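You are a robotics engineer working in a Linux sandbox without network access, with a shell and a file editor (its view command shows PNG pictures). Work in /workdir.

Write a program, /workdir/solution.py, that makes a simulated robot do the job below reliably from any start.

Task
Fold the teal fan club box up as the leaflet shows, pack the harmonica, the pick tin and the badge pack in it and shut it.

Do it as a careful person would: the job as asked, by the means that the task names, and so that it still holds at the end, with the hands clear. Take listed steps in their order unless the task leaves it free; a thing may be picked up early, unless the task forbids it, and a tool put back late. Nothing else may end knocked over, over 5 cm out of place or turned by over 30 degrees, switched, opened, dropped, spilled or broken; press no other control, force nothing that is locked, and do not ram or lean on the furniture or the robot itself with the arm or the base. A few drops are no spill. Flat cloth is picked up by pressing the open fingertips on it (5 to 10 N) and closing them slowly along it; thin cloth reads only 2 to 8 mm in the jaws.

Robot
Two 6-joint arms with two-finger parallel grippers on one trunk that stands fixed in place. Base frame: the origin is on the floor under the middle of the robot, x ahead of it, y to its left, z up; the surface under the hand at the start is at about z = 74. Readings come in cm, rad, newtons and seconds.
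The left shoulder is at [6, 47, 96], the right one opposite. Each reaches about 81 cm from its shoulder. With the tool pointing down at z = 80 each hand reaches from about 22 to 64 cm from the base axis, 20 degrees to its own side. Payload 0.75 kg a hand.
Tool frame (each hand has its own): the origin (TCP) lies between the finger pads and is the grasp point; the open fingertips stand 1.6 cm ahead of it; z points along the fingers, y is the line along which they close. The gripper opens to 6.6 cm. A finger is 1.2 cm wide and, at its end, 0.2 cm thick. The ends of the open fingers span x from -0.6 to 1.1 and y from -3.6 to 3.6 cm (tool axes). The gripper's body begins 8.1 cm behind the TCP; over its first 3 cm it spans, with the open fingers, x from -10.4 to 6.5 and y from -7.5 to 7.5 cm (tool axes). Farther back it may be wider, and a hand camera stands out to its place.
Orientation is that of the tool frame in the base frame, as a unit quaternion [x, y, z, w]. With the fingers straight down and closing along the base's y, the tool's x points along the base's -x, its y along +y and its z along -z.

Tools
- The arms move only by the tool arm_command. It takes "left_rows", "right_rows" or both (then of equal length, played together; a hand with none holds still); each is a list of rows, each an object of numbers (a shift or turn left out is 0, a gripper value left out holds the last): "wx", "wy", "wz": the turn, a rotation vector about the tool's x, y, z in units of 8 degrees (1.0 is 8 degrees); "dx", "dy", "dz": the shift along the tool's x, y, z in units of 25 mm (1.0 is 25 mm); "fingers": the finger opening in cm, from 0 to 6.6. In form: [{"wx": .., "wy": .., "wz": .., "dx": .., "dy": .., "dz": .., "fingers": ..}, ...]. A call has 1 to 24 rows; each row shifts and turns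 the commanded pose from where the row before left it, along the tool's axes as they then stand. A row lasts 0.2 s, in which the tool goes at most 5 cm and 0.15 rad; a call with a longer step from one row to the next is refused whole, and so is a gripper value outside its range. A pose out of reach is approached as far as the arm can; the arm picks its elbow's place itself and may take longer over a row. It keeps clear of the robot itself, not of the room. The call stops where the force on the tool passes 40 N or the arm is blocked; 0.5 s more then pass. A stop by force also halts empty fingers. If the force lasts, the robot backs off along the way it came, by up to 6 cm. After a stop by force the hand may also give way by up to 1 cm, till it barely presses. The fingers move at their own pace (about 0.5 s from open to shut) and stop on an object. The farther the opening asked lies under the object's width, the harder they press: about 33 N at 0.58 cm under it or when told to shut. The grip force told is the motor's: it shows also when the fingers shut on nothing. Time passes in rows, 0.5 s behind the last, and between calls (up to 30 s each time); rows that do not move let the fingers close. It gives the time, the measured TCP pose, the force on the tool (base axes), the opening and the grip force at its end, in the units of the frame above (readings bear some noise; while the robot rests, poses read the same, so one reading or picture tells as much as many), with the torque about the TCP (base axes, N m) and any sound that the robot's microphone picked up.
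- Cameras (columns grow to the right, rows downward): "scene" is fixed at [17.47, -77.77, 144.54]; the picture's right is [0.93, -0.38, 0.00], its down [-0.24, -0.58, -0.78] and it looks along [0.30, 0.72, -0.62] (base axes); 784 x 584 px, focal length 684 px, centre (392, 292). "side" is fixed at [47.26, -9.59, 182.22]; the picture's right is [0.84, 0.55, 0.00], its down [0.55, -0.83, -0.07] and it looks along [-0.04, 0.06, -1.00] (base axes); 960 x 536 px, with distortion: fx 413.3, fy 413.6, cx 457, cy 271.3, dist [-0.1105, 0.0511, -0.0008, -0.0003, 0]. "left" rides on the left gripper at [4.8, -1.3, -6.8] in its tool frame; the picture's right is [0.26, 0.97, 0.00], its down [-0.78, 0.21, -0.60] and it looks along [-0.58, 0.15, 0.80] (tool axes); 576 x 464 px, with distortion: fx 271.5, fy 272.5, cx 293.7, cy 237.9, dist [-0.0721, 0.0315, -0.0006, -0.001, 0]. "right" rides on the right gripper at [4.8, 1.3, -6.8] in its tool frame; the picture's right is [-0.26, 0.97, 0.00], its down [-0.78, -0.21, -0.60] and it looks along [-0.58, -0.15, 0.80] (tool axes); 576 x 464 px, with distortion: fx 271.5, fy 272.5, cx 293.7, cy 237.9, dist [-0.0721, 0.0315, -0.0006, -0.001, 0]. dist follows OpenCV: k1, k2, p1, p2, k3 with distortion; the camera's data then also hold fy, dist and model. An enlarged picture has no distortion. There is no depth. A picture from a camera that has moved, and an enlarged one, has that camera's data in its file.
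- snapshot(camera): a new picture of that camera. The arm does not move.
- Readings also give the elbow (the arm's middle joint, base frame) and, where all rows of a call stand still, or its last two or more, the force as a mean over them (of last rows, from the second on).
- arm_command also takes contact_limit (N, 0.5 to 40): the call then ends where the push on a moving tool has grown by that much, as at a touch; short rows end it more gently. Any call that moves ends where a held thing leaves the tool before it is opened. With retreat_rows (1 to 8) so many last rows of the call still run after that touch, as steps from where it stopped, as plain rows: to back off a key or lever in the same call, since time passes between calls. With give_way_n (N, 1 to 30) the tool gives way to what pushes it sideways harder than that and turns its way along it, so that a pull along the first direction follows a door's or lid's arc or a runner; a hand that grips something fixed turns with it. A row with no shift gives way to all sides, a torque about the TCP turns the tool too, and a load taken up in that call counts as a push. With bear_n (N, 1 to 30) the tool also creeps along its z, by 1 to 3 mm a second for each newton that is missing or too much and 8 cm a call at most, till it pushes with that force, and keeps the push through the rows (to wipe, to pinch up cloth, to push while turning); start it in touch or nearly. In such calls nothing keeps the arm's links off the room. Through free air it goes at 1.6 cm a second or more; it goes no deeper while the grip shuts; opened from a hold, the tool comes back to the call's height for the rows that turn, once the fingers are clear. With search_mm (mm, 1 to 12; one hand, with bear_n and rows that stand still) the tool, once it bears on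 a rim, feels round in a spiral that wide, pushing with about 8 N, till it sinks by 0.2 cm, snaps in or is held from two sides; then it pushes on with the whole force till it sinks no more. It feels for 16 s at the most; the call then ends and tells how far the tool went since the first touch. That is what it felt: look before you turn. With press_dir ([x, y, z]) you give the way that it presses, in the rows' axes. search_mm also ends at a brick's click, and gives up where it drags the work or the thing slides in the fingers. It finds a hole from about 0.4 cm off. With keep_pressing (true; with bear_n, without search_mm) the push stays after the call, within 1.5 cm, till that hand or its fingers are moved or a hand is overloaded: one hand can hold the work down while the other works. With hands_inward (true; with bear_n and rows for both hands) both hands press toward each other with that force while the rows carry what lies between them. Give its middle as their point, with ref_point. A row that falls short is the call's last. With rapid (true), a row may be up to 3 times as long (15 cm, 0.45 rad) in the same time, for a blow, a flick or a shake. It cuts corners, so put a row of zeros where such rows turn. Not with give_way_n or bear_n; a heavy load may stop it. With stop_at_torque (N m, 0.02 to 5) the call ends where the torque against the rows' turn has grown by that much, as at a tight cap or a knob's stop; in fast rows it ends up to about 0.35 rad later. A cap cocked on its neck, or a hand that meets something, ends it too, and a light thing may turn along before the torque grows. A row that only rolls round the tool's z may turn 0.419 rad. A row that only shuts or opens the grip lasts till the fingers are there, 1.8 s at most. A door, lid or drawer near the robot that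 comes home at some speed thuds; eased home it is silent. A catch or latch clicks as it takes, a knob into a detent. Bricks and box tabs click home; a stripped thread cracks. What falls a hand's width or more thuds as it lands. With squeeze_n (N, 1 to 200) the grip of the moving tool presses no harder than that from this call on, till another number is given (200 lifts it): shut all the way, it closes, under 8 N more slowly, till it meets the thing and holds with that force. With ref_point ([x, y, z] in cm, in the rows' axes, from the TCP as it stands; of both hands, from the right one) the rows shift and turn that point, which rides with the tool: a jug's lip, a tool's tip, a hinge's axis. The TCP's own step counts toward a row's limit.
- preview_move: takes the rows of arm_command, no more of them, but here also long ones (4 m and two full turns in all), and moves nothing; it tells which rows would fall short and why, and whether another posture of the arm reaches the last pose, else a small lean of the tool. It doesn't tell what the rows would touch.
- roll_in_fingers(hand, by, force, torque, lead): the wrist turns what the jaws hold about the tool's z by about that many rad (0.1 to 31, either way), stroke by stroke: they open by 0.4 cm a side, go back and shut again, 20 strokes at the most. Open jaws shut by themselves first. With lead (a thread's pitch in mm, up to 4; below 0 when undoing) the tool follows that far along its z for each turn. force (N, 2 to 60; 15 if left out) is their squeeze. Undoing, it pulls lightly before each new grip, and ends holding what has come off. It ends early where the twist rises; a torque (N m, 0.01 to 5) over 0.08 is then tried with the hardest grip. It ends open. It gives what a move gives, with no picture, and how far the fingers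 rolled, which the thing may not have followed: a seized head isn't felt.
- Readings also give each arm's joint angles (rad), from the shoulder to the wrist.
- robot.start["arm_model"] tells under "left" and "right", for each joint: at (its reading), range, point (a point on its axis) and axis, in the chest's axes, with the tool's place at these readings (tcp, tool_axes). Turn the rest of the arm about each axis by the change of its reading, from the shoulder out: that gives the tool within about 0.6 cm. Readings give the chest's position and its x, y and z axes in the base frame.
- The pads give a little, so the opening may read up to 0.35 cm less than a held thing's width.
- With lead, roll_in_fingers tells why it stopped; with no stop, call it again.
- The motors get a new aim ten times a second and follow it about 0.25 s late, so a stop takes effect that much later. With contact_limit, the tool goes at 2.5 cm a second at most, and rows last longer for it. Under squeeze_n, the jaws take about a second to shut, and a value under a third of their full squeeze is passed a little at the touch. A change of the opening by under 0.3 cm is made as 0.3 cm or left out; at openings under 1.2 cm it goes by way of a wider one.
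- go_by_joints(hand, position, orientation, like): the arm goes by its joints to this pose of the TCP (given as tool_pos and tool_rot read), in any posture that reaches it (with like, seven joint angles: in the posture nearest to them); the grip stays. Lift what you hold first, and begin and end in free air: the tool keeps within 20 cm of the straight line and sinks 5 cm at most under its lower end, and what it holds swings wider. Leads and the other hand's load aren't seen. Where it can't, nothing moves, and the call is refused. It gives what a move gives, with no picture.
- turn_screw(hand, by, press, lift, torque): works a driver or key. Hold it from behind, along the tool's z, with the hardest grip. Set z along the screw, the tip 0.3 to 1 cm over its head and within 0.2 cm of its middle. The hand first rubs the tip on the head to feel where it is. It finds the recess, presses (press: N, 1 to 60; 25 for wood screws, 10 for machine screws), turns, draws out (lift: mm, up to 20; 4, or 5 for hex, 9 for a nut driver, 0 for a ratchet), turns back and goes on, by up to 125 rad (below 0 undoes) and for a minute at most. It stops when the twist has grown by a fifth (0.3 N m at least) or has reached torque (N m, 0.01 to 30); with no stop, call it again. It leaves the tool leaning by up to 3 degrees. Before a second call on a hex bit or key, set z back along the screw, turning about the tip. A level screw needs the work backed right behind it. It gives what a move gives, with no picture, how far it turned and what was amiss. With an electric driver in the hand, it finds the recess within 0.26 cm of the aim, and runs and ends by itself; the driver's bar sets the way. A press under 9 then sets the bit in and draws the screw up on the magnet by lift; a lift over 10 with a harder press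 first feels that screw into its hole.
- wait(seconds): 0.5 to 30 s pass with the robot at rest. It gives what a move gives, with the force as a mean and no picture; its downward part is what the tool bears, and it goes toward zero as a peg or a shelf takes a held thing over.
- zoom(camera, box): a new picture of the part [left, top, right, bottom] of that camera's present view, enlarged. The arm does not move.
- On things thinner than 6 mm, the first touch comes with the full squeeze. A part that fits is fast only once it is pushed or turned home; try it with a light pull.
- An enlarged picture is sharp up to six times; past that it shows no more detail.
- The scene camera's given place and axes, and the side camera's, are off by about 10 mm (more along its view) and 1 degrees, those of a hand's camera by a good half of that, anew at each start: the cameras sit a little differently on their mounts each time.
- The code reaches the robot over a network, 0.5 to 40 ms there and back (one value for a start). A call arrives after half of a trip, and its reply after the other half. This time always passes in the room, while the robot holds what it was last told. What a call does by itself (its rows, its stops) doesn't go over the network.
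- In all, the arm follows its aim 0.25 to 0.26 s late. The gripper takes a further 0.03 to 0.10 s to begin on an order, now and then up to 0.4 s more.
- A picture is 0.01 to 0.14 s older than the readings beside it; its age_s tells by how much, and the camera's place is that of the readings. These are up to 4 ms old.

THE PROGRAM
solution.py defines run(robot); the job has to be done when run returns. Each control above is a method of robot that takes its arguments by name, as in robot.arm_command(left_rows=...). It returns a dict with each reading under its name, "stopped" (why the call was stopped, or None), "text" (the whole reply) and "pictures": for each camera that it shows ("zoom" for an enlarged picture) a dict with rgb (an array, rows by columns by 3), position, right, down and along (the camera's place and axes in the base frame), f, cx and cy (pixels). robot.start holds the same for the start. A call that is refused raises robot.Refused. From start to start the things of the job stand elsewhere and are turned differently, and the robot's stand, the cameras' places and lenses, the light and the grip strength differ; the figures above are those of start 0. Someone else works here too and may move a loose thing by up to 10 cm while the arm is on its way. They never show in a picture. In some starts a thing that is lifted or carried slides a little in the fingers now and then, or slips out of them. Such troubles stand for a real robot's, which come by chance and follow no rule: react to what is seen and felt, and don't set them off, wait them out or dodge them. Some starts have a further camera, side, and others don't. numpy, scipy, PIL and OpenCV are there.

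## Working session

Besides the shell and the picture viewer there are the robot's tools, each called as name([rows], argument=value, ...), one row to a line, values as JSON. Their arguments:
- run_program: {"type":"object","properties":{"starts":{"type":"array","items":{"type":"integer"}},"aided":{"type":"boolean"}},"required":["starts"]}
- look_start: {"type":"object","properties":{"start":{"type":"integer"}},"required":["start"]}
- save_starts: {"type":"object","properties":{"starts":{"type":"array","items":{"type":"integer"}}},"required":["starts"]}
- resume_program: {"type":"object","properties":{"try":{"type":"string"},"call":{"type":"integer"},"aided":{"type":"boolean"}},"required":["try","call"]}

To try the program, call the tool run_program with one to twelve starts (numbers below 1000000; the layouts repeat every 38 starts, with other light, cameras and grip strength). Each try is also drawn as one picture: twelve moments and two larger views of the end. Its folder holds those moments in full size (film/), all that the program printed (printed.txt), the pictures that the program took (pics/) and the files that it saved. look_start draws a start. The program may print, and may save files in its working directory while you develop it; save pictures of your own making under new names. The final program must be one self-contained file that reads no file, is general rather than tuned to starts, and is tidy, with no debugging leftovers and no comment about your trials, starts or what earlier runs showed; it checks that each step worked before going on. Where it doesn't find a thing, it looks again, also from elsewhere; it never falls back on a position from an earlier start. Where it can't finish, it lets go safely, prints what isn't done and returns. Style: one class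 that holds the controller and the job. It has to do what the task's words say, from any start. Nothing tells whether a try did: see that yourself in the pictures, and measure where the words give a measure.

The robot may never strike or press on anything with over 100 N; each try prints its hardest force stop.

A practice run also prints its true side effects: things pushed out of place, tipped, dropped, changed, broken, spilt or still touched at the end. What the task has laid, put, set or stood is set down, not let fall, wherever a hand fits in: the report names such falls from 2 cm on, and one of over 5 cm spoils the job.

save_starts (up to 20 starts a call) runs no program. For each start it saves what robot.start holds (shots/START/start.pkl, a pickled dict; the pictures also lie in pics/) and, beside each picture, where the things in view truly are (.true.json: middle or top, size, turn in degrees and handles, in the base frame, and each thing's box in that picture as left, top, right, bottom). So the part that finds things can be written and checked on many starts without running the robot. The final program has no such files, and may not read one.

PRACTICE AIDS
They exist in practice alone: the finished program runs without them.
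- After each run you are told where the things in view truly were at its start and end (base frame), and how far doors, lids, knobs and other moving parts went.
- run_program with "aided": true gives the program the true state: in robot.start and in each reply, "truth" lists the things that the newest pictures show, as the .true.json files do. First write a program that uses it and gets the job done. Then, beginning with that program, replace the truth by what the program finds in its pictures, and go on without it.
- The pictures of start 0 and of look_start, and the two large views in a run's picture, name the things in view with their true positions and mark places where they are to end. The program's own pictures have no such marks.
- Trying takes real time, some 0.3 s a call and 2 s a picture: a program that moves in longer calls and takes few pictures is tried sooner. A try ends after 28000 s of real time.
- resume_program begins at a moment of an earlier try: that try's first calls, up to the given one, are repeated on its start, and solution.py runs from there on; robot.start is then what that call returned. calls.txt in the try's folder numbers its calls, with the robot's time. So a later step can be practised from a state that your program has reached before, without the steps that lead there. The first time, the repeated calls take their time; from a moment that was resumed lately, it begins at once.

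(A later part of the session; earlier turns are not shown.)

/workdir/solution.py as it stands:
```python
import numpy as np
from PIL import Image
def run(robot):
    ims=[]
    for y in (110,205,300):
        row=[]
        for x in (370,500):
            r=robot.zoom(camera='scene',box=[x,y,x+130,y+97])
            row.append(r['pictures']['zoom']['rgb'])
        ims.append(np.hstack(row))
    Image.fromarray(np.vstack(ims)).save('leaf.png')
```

View /tmp/r.png

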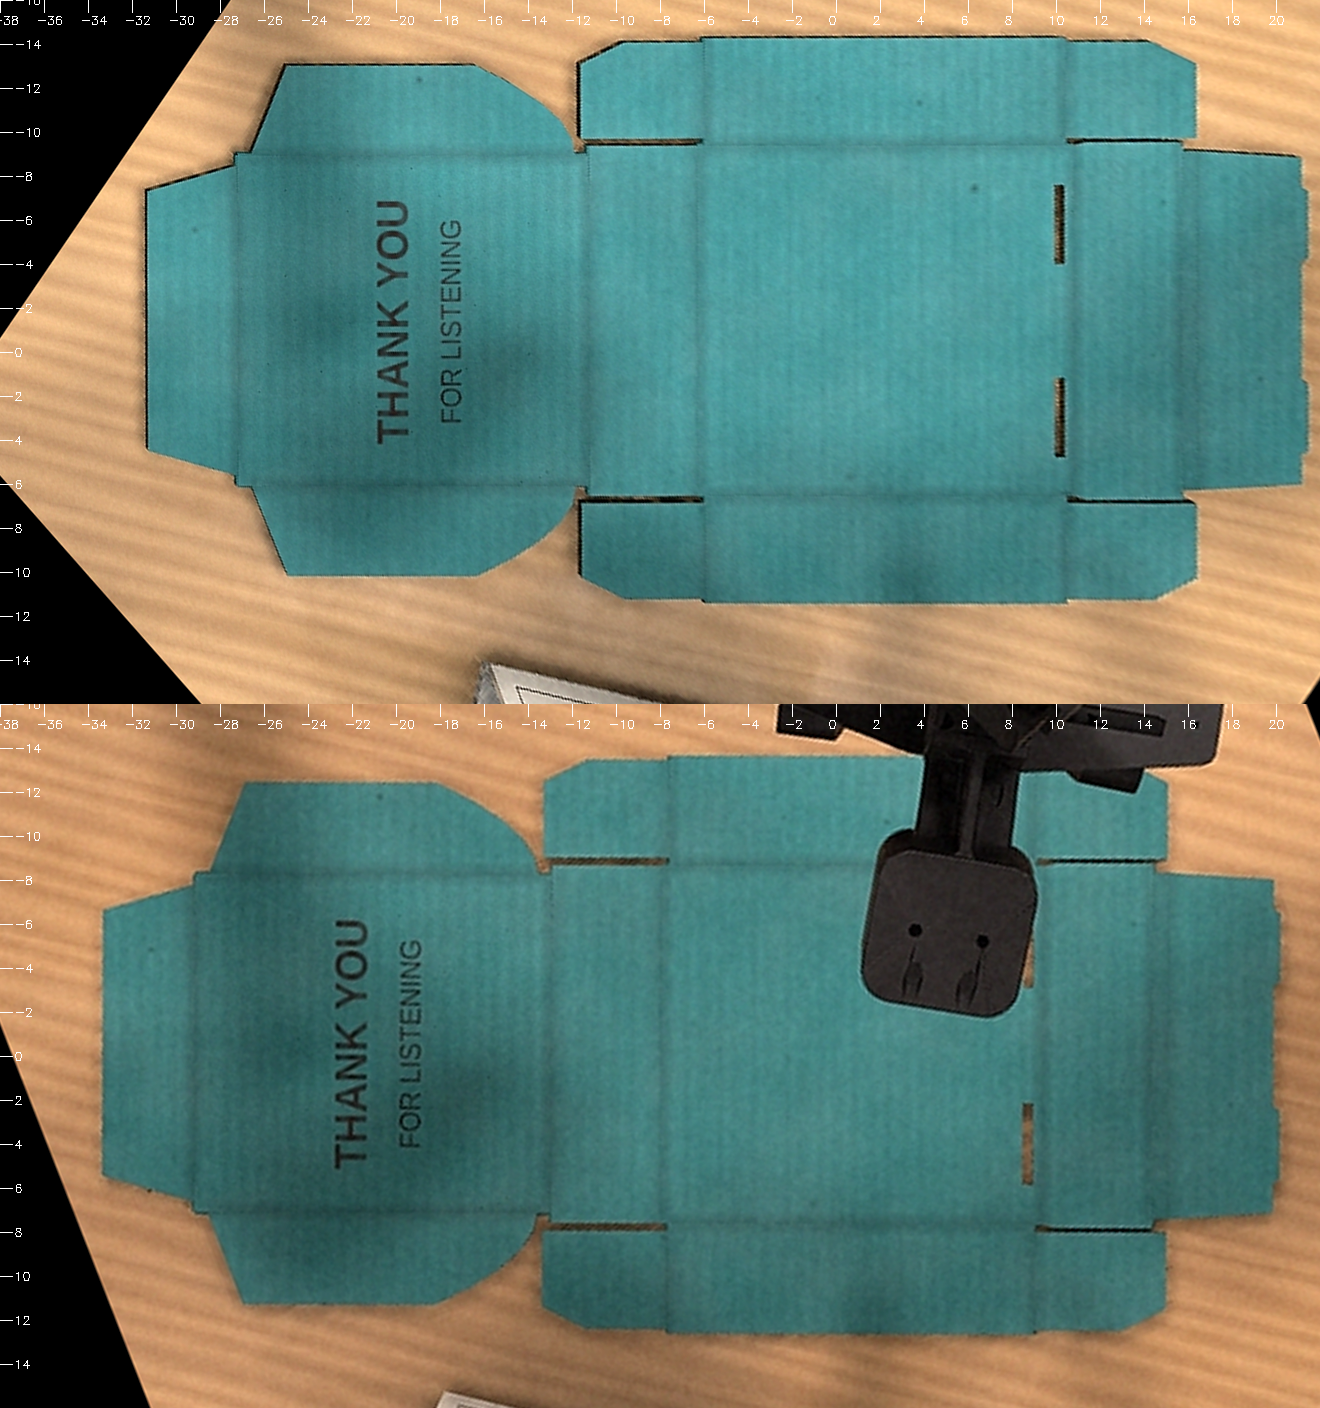

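```bash
cd /workdir; cat > /tmp/top.py <<'E'
import pickle,numpy as np,cv2
def proj(j,P):
    P=P-np.array(j['position']);z=P@np.array(j['along']);x=P@np.array(j['right'])/z;y=P@np.array(j['down'])/z
    bad=z<=0
    if 'dist' in j:
        k1,k2,p1,p2,k3=j['dist'];r2=x*x+y*y;s=1+k1*r2+k2*r2*r2
        x,y=x*s+2*p1*x*y+p2*(r2+2*x*x),y*s+p1*(r2+2*y*y)+2*p2*x*y
    return np.where(bad,-9,x*j['f']+j['cx']).astype('f4'),(y*j.get('fy',j['f'])+j['cy']).astype('f4')
S=3.2;ims=[]
for s in range(20):
    d=pickle.load(open(f'shots/{s}/start.pkl','rb'))
    yy,xx=np.meshgrid(np.arange(60,-65,-1/S),np.arange(95,0,-1/S))
    P=np.dstack([xx,yy,xx*0+74.0]);j=d['pictures']['side']
    o=cv2.remap(j['rgb'][...,::-1].copy(),*proj(j,P),cv2.INTER_LINEAR)
    for sy in(47,-47):cv2.circle(o,(int((60-sy)*S),int((95-6)*S)),int(58*S),(0,255,255),1)
    for x in range(10,95,10):cv2.putText(o,str(x),(0,int((95-x)*S)+4),0,.35,(255,255,255))
    cv2.putText(o,str(s),(30,20),0,.7,(0,0,255),2);ims.append(o)
cv2.imwrite('/tmp/top.png',np.vstack([np.hstack(ims[i*5:i*5+5]) for i in range(4)]))
E
python3 /tmp/top.py
```

```text
(no output)
```

View /tmp/top.png

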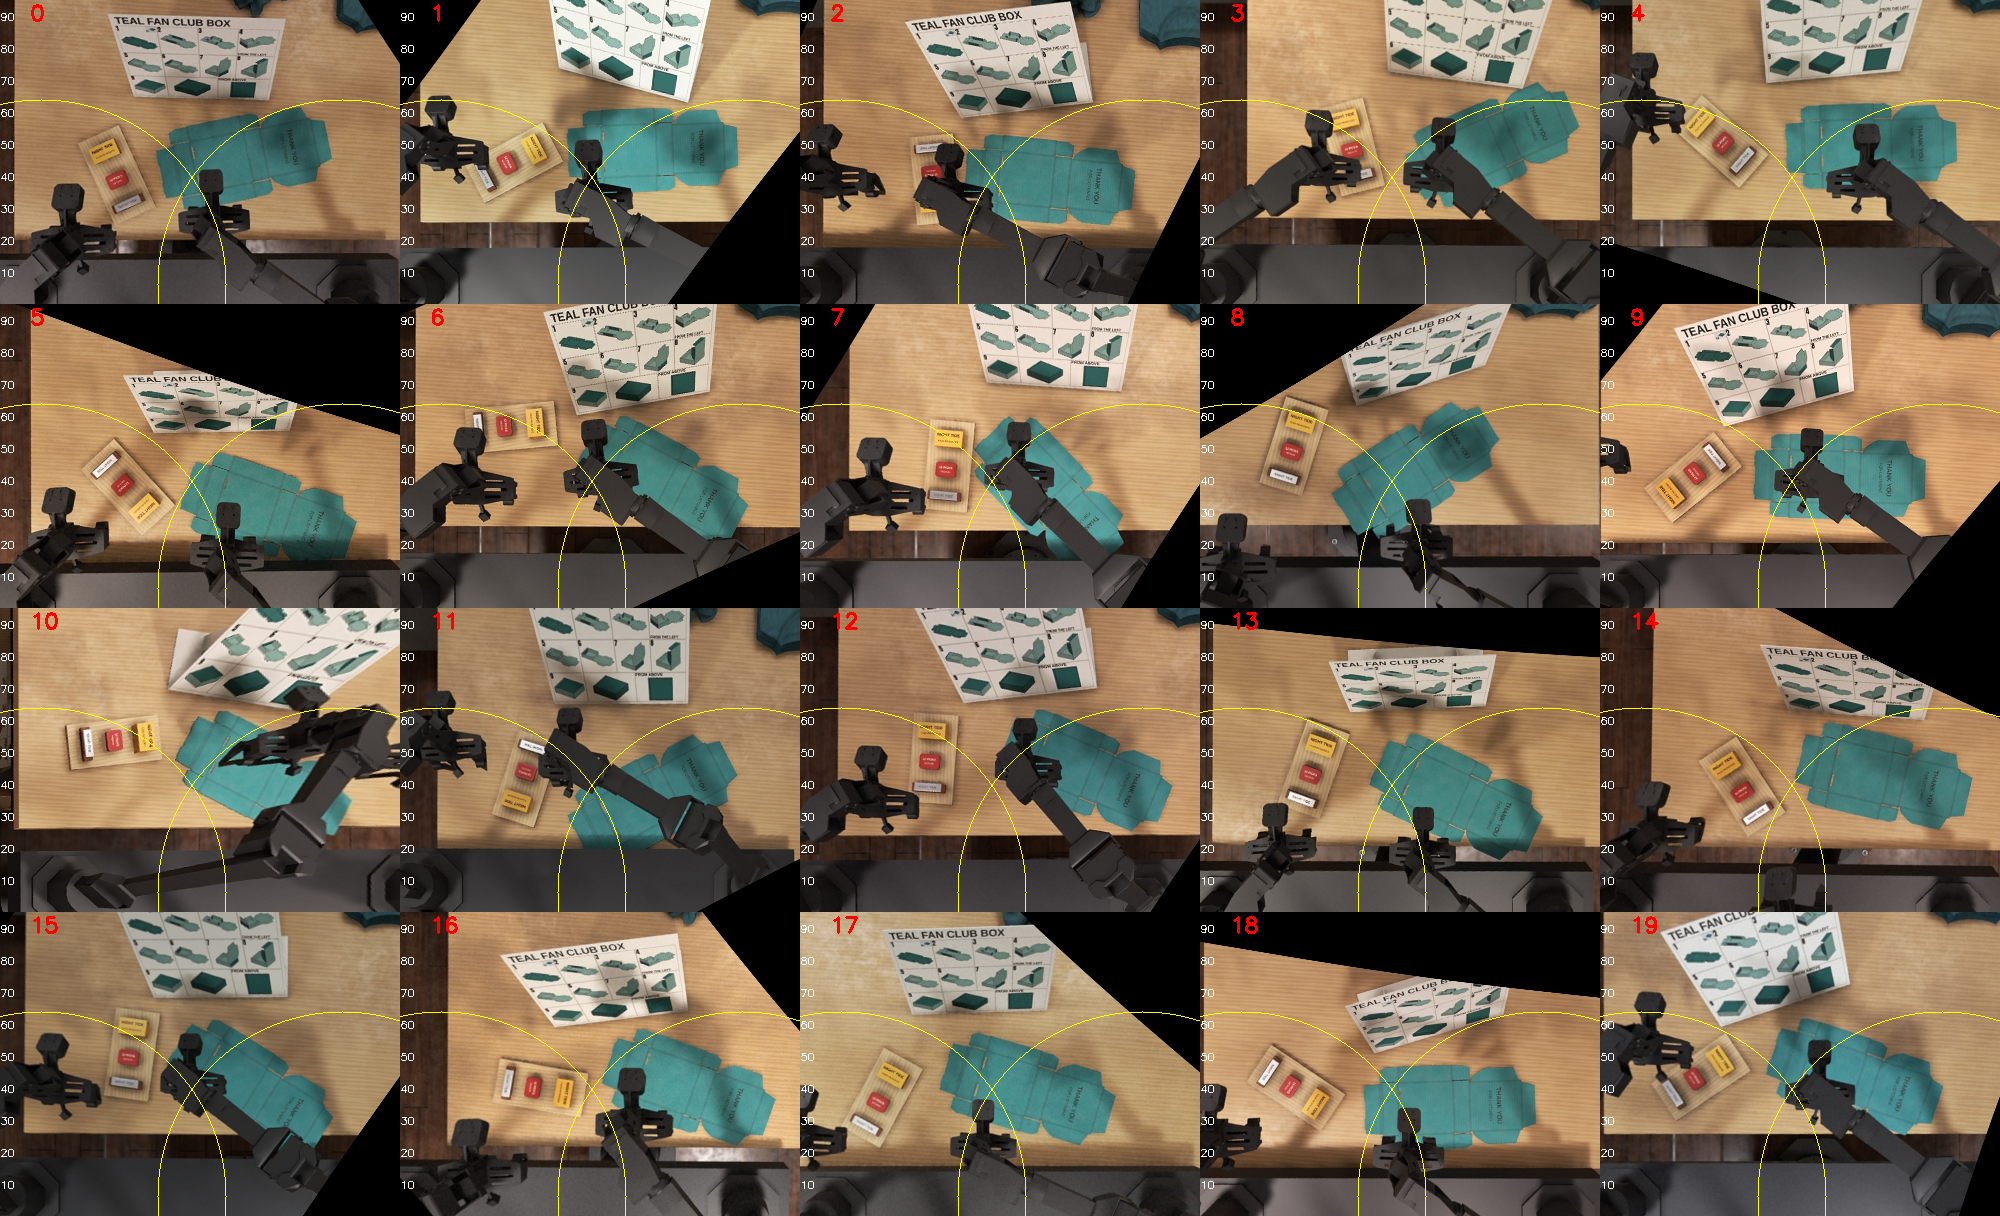

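```bash
cd /workdir; cat > dev/base0.py <<'E'
import numpy as np, time, pickle
from scipy.spatial.transform import Rotation as Rot
np.set_printoptions(precision=2,suppress=True,linewidth=200)
def unit(v): v=np.asarray(v,float); return v/np.linalg.norm(v)
def rot(axis,deg): return Rot.from_rotvec(unit(axis)*np.radians(deg)).as_matrix()
DOWN=np.diag([-1.,1,-1])
class B:
    def __init__(s,robot):
        s.r=robot;s.last=robot.start;s.truth={}
        s.take(robot.start)
        s.cmd={h:s.pose(h) for h in('left','right')}
    def take(s,r):
        if 'left_tool_pos' in r: s.last=r
        for o in r.get('truth',[]): s.truth[o['name'].replace('teal fan club ','').replace('box ','')]=o
        return r
    def pose(s,h): return np.array(s.last[h+'_tool_pos']),Rot.from_quat(s.last[h+'_tool_rot']).as_matrix()
    def rows(s,h,way,step=2.0,turn=0.12):
        p,R=s.cmd[h];out=[]
        for q,Q in way:
            q=np.array(q,float);w=Rot.from_matrix(R.T@Q).as_rotvec()
            n=max(1,int(np.ceil(max(np.linalg.norm(q-p)/step,np.linalg.norm(w)/turn))))
            d=(q-p)/n;W=Rot.from_rotvec(w/n).as_matrix()
            for i in range(n):
                l=R.T@d/2.5;a=np.degrees(w/n)/8
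                out.append(dict(dx=l[0],dy=l[1],dz=l[2],wx=a[0],wy=a[1],wz=a[2]));R=R@W
            p=q
        s.cmd[h]=(p,R);return out
    def go(s,h,way,step=2.0,turn=0.12,fingers=None,tag='',**kw):
        rows=s.rows(h,way,step,turn)
        for r in rows:
            for k in r:r[k]=float(r[k])
            if fingers is not None:r['fingers']=fingers
        for i in range(0,len(rows),24):
            t=time.time()
            r=s.take(s.r.arm_command(**{h+'_rows':rows[i:i+24]},**kw))
            if r['stopped']: print('STOP',r['stopped']);break
        p,R=s.pose(h)
        print(tag,h,'t',r['time'],'cmd',s.cmd[h][0],'err',p-s.cmd[h][0],np.degrees(Rot.from_matrix(R@s.cmd[h][1].T).as_rotvec()),'F',r[h+'_ft_force'],'w',r[h+'_grip_width'],list(r.get('pictures',{})))
        return r
E
cat dev/base0.py > solution.py; cat >> solution.py <<'E'
def run(robot):
    b=B(robot);log=[]
    def snap(c):
        r=robot.snapshot(camera=c);log.append((c,r['pictures'][c],dict(b.last,pictures=None)))
    r=b.go('right',[([38,-15,92],DOWN)]);print(r['text']);snap('right')
    for i in range(3): b.go('right',[b.cmd['right']])
    b.go('right',[([38,-15,82],DOWN)]);snap('right')
    b.go('right',[([38,-15,82],DOWN)],fingers=0);snap('right')
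    for i in range(5): b.go('right',[([38+.2*(i+1),-15,82],DOWN)])
    for i in range(5): b.go('right',[([39,-15,82+.2*(i+1)],DOWN)])
    def z(c,p):
        j=robot.start['pictures'][c];d=p-j['position'];x=j['cx']+j['f']*(d@j['right'])/(d@j['along']);y=j['cy']+j['f']*(d@j['down'])/(d@j['along'])
        robot.zoom(camera=c,box=[int(x-100),int(y-120),int(x+100),int(y+30)])
    for yaw in(-22,68):
      for f in(0,6.6):
        b.go('right',[([42,-15,82],rot([0,0,1],yaw)@DOWN)],fingers=f);b.go('right',[b.cmd['right']]*3,fingers=f);z('scene',b.pose('right')[0]);snap('right')
    b.go('left',[([38,8,88],rot([0,0,1],-50)@DOWN)]);snap('left')
    b.go('right',[([38,-30,90],rot([0,0,1],40)@DOWN)]);snap('right')
    b.go('left',[([43,-3,82],rot([0,0,1],-50)@rot([0,1,0],-30)@DOWN)]);snap('left')
    print(robot.preview_move(left_rows=[dict(dz=10)])['text'])
    pickle.dump(log,open('log.pkl','wb'))
E
```

```text
(no output)
```

run_program(starts=[0], aided=true)

```text
start 0: the program ran to its end; ended at 32 s after 42 calls; force stops 0; side effects: none; picture: runs/004_start0/film.png
truly, at the start (base frame, cm): teal fan club box middle [45.3, -9.6, 74.2], turned -168.0 degrees; harmonica middle [32.6, 18.8, 75.8], turned -66.0 degrees; teal fan club box inside top [45.4, -9.8, 74.3], turned -168.0 degrees; pick tin middle [39.9, 22.1, 75.8], turned -66.0 degrees; badge pack middle [48.6, 26.0, 75.9], turned -66.0 degrees; teal fan club box right side middle [34.9, -11.8, 74.2], turned to -0.0 degrees (shut 90.0, open 0.0); teal fan club box right front ear middle [32.6, -0.8, 74.2], turned to -0.0 degrees (shut 90.0, open 0.0); teal fan club box front wall middle [43.1, 1.3, 74.2], turned to -0.0 degrees (shut 90.0, open 0.0); teal fan club box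 right back ear middle [37.2, -22.7, 74.2], turned to -0.0 degrees (shut 90.0, open 0.0); teal fan club box wall top middle [42.5, 4.1, 74.2], turned to -0.0 degrees (shut 90.0, open 0.0); teal fan club box inner wall middle [41.9, 6.8, 74.2], turned to 0.0 degrees (shut 90.0, open 0.0); teal fan club box back wall middle [47.6, -20.6, 74.2], turned to -0.1 degrees (shut 90.0, open 0.0); teal fan club box left side middle [55.8, -7.4, 74.2], turned to -0.0 degrees (shut 90.0, open 0.0); teal fan club box left front ear middle [53.5, 3.6, 74.2], turned to -0.0 degrees (shut 90.0, open 0.0); picking board middle [41.3, 22.7, 74.4], turned -66.0 degrees; teal fan club box right lid wing middle [40.4, -33.3, 74.1], turned to 0.0 degrees (shut 90.0, open 0.0)
truly, at the end (base frame, cm): teal fan club box middle [45.3, -9.6, 74.2], turned -168.0 degrees; harmonica middle [32.6, 18.8, 75.8], turned -66.0 degrees; teal fan club box inside top [45.4, -9.8, 74.3], turned -168.0 degrees; pick tin middle [39.9, 22.1, 75.8], turned -66.0 degrees; badge pack middle [48.6, 26.0, 75.9], turned -66.0 degrees; teal fan club box front wall middle [43.1, 1.3, 74.2], turned to -0.0 degrees (shut 90.0, open 0.0); teal fan club box wall top middle [42.5, 4.1, 74.2], turned to -0.0 degrees (shut 90.0, open 0.0); teal fan club box inner wall middle [41.9, 6.8, 74.2], turned to 0.0 degrees (shut 90.0, open 0.0); teal fan club box right front ear middle [32.6, -0.8, 74.2], turned to -0.0 degrees (shut 90.0, open 0.0); teal fan club box left front ear middle [53.5, 3.6, 74.2], turned to -0.0 degrees (shut 90.0, open 0.0); teal fan club box right side middle [34.9, -11.8, 74.2], turned to -0.0 degrees (shut 90.0, open 0.0); teal fan club box left side middle [55.8, -7.4, 74.2], turned to -0.0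 degrees (shut 90.0, open 0.0); teal fan club box right lid wing middle [40.4, -33.3, 74.1], turned to 0.0 degrees (shut 90.0, open 0.0); teal fan club box right back ear middle [37.2, -22.7, 74.2], turned to -0.0 degrees (shut 90.0, open 0.0); teal fan club box lid middle [49.8, -31.0, 74.1], turned to 0.1 degrees (shut 90.0, open 0.0); teal fan club box back wall middle [47.6, -20.6, 74.2], turned to -0.1 degrees (shut 90.0, open 0.0)
truly, parts that move: teal fan club box right side turns from 90 (shut) to 0 (open) degrees: -0 at the start, -0 to -0 on the way, -0 at the end; teal fan club box right front ear turns from 90 (shut) to 0 (open) degrees: -0 at the start, -0 to -0 on the way, -0 at the end; teal fan club box front wall turns from 90 (shut) to 0 (open) degrees: -0 at the start, -0 to -0 on the way, -0 at the end; teal fan club box right back ear turns from 90 (shut) to 0 (open) degrees: -0 at the start, -0 to -0 on the way, -0 at the end; teal fan club box wall top turns from 90 (shut) to 0 (open) degrees: -0 at the start, -0 to -0 on the way, -0 at the end; teal fan club box inner wall turns from 90 (shut) to 0 (open) degrees: 0 at the start, 0 to 0 on the way, 0 at the end; teal fan club box back wall turns from 90 (shut) to 0 (open) degrees: -0.1 at the start, -0.1 to -0.1 on the way, -0.1 at the end; teal fan club box left side turns from 90 (shut) to 0 (open) degrees: -0 at the start, -0 to -0 on the way, -0 at the end
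 0.19 0.58] [ 0.34 -0.34  0.11] F [0.8, -0.4, 2.0] w 0.0 []
 right t 7.3 cmd [ 38.2 -15.   82. ] err [-0.04  0.19  0.49] [ 0.23 -0.34  0.11] F [-1.9, -2.2, 1.9] w 0.0 []
 right t 8.0 cmd [ 38.4 -15.   82. ] err [-0.25  0.17  0.39] [ 0.11 -0.23  0.11] F [-3.7, -3.7, 0.4] w 0.0 []
 right t 8.7 cmd [ 38.6 -15.   82. ] err [-0.19  0.28  0.4 ] [ 0.23 -0.23  0.11] F [-5.3, -4.3, 0.9] w 0.0 []
 right t 9.4 cmd [ 38.8 -15.   82. ] err [-0.25  0.22  0.3 ] [ 0.23 -0.23  0.11] F [-3.4, -4.8, 0.8] w 0.0 []
 right t 10.1 cmd [ 39. -15.  82.] err [-0.26  0.2   0.35] [ 0.23 -0.23  0.11] F [-4.7, -4.7, -0.1] w 0.0 []
 right t 10.8 cmd [ 39.  -15.   82.2] err [-0.2   0.28  0.24] [ 0.23 -0.23  0.11] F [-4.8, -3.6, 0.9] w 0.0 []
 right t 11.5 cmd [ 39.  -15.   82.4] err [-0.23  0.25  0.08] [-0.   -0.11  0.11] F [-4.2, -3.9, 0.6] w 0.0 []
 right t 12.2 cmd [ 39.  -15.   82.6] err [-0.16  0.12 -0.11] [-0.11  0.    0.11] F [-3.5, -2.7, 0.2] w 0.0 []
 right t 13.1 cmd [ 39.  -15.   82.8] err [-0.16  0.09 -0.22] [-0.23  0.23  0.23] F [-2.9, -0.9, -0.6] w 0.0 []
 right t 13.8 cmd [ 39. -15.  83.] err [-0.09  0.02 -0.41] [-0.23  0.34  0.11] F [0.2, 0.8, -2.4] w 0.0 []
 right t 15.1 cmd [ 42. -15.  82.] err [-0.15  0.04  0.25] [ 0.32 -0.18  0.21] F [-5.4, -4.1, 0.6] w 0.0 []
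 right t 16.2 cmd [ 42. -15.  82.] err [-0.11  0.06  0.26] [ 0.32 -0.18  0.21] F [-4.9, -5.0, 0.8] w 0.0 []
 right t 17.3 cmd [ 42. -15.  82.] err [-0.1   0.06  0.26] [ 0.29 -0.29 -0.01] F [-1.8, -1.6, 0.4] w 6.59 []
 right t 18.4 cmd [ 42. -15.  82.] err [-0.1   0.06  0.25] [ 0.29 -0.29 -0.01] F [-2.1, -1.4, 0.8] w 6.59 []
 right t 21.8 cmd [ 42. -15.  82.] err [-0.08  0.01  0.3 ] [ 0.25  0.03 -0.02] F [-3.2, -3.4, 1.0] w 0.0 []
 right t 22.9 cmd [ 42. -15.  82.] err [-0.07  0.02  0.3 ] [ 0.25  0.03 -0.02] F [-2.8, -1.9, 2.2] w 0.0 []
 right t 24.0 cmd [ 42. -15.  82.] err [-0.06  0.03  0.29] [ 0.25  0.03 -0.02] F [-1.2, -0.5, 0.9] w 6.59 []
 right t 25.1 cmd [ 42. -15.  82.] err [-0.06  0.03  0.28] [ 0.25  0.03 -0.02] F [-1.8, 0.1, 0.7] w 6.59 []
 left t 28.1 cmd [38.  8. 88.] err [-0.13  0.36  0.07] [0.41 0.06 0.56] F [-4.1, 5.9, 0.9] w 6.59 []
 right t 30.4 cmd [ 38. -30.  90.] err [-0.05  0.42 -0.19] [0.39 0.26 0.13] F [5.0, 2.8, -2.1] w 6.59 []
 left t 32.3 cmd [43. -3. 82.] err [-0.11  0.27 -0.08] [0.67 0.3  0.16] F [-4.8, 6.8, 1.0] w 6.59 []
left hand would fall short: row 1 (row 1: joint 2 at its end (1 is at the shoulder); short by 13.6 cm and 0.0 rad; no clear posture reaches the last pose from here)
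```

```bash
cd /workdir; d=$(ls -d runs/* | tail -1); cat $d/printed.txt; ls $d/pics | tr '\n' ' '
```

```text
 right t 1.8 cmd [ 38. -15.  92.] err [-0.12 -0.05 -0.31] [-0.46  0.57 -0.23] F [5.9, 4.9, -0.3] w 6.59 []
time: 1.8
left_tool_pos: [30.37, 18.17, 107.76]
left_tool_rot: [0.002, 1.0, 0.005, -0.004]
left_ft_force: [0.9, -0.7, 2.4]
left_ft_torque: [0.09, 0.11, 0.04]
left_grip_width: 6.59
left_grasp_force: 0.0
left_joint angles: [0.869, 0.072, 0.0, 1.424, 0.0, 1.66, 0.866]
left_elbow: [11.21, 40.81, 125.52]
right_tool_pos: [37.88, -15.05, 91.69]
right_tool_rot: [0.002, 1.0, -0.004, -0.005]
right_ft_force: [5.9, 4.9, -0.3]
right_ft_torque: [-0.09, 0.15, -0.01]
right_grip_width: 6.59
right_grasp_force: 0.1
right_joint angles: [0.785, 0.394, 0.0, 1.506, 0.002, 1.253, 0.787]
right_elbow: [17.99, -35.0, 121.39]
right joints allow a turn about the tool's z of: [2.269, -3.84]
chest position: [-0.02, -0.01, 96.0]
chest axes: [[1.0, 0.0, 0.0], [0.0, 1.0, 0.0], [0.0, 0.0, 1.0]]
 right t 2.5 cmd [ 38. -15.  92.] err [-0.1  -0.04 -0.32] [-0.34  0.46 -0.23] F [5.0, 3.9, -0.1] w 6.59 []
 right t 3.2 cmd [ 38. -15.  92.] err [-0.11 -0.04 -0.31] [-0.34  0.46 -0.23] F [4.9, 4.6, -0.4] w 6.59 []
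 right t 3.9 cmd [ 38. -15.  92.] err [-0.11 -0.05 -0.31] [-0.34  0.46 -0.23] F [4.3, 3.8, -0.8] w 6.59 []
 right t 5.4 cmd [ 38. -15.  82.] err [0.17 0.26 0.79] [ 0.46 -0.46 -0.  ] F [0.5, 0.8, 1.6] w 6.59 []
 right t 6.5 cmd [ 38. -15.  82.] err [0.17 0.19 0.58] [ 0.34 -0.34  0.11] F [0.8, -0.4, 2.0] w 0.0 []
 right t 7.3 cmd [ 38.2 -15.   82. ] err [-0.04  0.19  0.49] [ 0.23 -0.34  0.11] F [-1.9, -2.2, 1.9] w 0.0 []
 right t 8.0 cmd [ 38.4 -15.   82. ] err [-0.25  0.17  0.39] [ 0.11 -0.23  0.11] F [-3.7, -3.7, 0.4] w 0.0 []
 right t 8.7 cmd [ 38.6 -15.   82. ] err [-0.19  0.28  0.4 ] [ 0.23 -0.23  0.11] F [-5.3, -4.3, 0.9] w 0.0 []
 right t 9.4 cmd [ 38.8 -15.   82. ] err [-0.25  0.22  0.3 ] [ 0.23 -0.23  0.11] F [-3.4, -4.8, 0.8] w 0.0 []
 right t 10.1 cmd [ 39. -15.  82.] err [-0.26  0.2   0.35] [ 0.23 -0.23  0.11] F [-4.7, -4.7, -0.1] w 0.0 []
 right t 10.8 cmd [ 39.  -15.   82.2] err [-0.2   0.28  0.24] [ 0.23 -0.23  0.11] F [-4.8, -3.6, 0.9] w 0.0 []
 right t 11.5 cmd [ 39.  -15.   82.4] err [-0.23  0.25  0.08] [-0.   -0.11  0.11] F [-4.2, -3.9, 0.6] w 0.0 []
 right t 12.2 cmd [ 39.  -15.   82.6] err [-0.16  0.12 -0.11] [-0.11  0.    0.11] F [-3.5, -2.7, 0.2] w 0.0 []
 right t 13.1 cmd [ 39.  -15.   82.8] err [-0.16  0.09 -0.22] [-0.23  0.23  0.23] F [-2.9, -0.9, -0.6] w 0.0 []
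 right t 13.8 cmd [ 39. -15.  83.] err [-0.09  0.02 -0.41] [-0.23  0.34  0.11] F [0.2, 0.8, -2.4] w 0.0 []
 right t 15.1 cmd [ 42. -15.  82.] err [-0.15  0.04  0.25] [ 0.32 -0.18  0.21] F [-5.4, -4.1, 0.6] w 0.0 []
 right t 16.2 cmd [ 42. -15.  82.] err [-0.11  0.06  0.26] [ 0.32 -0.18  0.21] F [-4.9, -5.0, 0.8] w 0.0 []
 right t 17.3 cmd [ 42. -15.  82.] err [-0.1   0.06  0.26] [ 0.29 -0.29 -0.01] F [-1.8, -1.6, 0.4] w 6.59 []
 right t 18.4 cmd [ 42. -15.  82.] err [-0.1   0.06  0.25] [ 0.29 -0.29 -0.01] F [-2.1, -1.4, 0.8] w 6.59 []
 right t 21.8 cmd [ 42. -15.  82.] err [-0.08  0.01  0.3 ] [ 0.25  0.03 -0.02] F [-3.2, -3.4, 1.0] w 0.0 []
 right t 22.9 cmd [ 42. -15.  82.] err [-0.07  0.02  0.3 ] [ 0.25  0.03 -0.02] F [-2.8, -1.9, 2.2] w 0.0 []
 right t 24.0 cmd [ 42. -15.  82.] err [-0.06  0.03  0.29] [ 0.25  0.03 -0.02] F [-1.2, -0.5, 0.9] w 6.59 []
 right t 25.1 cmd [ 42. -15.  82.] err [-0.06  0.03  0.28] [ 0.25  0.03 -0.02] F [-1.8, 0.1, 0.7] w 6.59 []
 left t 28.1 cmd [38.  8. 88.] err [-0.13  0.36  0.07] [0.41 0.06 0.56] F [-4.1, 5.9, 0.9] w 6.59 []
 right t 30.4 cmd [ 38. -30.  90.] err [-0.05  0.42 -0.19] [0.39 0.26 0.13] F [5.0, 2.8, -2.1] w 6.59 []
 left t 32.3 cmd [43. -3. 82.] err [-0.11  0.27 -0.08] [0.67 0.3  0.16] F [-4.8, 6.8, 1.0] w 6.59 []
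left hand would fall short: row 1 (row 1: joint 2 at its end (1 is at the shoulder); short by 13.6 cm and 0.0 rad; no clear posture reaches the last pose from here)
000_left.json 000_left.png 000_right.json 000_right.png 000_scene.json 000_scene.png 000_side.json 000_side.png 002_right.json 002_right.png 008_right.json 008_right.png 010_right.json 010_right.png 025_zoom.json 025_zoom.png 026_right.json 026_right.png 029_zoom.json 029_zoom.png 030_right.json 030_right.png 034_zoom.json 034_zoom.png 035_right.json 035_right.png 038_zoom.json 038_zoom.png 039_right.json 039_right.png 042_left.json 042_left.png 044_right.json 044_right.png 046_left.json 046_left.png 
```

```bash
cd /workdir; cat > dev/mont.py <<'E'
import sys,cv2,numpy as np
# usage: mont.py out cols width files...
out,cols,w=sys.argv[1],int(sys.argv[2]),int(sys.argv[3]);ims=[]
for f in sys.argv[4:]:
    im=cv2.imread(f);im=cv2.resize(im,(w,int(im.shape[0]*w/im.shape[1])),interpolation=cv2.INTER_AREA)
    im=(255*(im/255.)**0.75).astype('u1')
    cv2.putText(im,f.split('/')[-1][:-4],(4,14),0,.5,(0,255,255),1);ims.append(im)
h=max(i.shape[0] for i in ims);rows=-(-len(ims)//cols);W=np.zeros((h*rows,w*cols,3),'u1')
for k,i in enumerate(ims):W[h*(k//cols):h*(k//cols)+i.shape[0],w*(k%cols):w*(k%cols+1)]=i
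cv2.imwrite(out,W)
E
d=runs/004_start0/pics; python3 dev/mont.py /tmp/a.png 2 760 $d/0{25,29,34,38}_zoom.png;python3 dev/mont.py /tmp/b.png 3 500 $d/0{02,08,10,44}_right.png $d/04{2,6}_left.png
```

```text
(no output)
```

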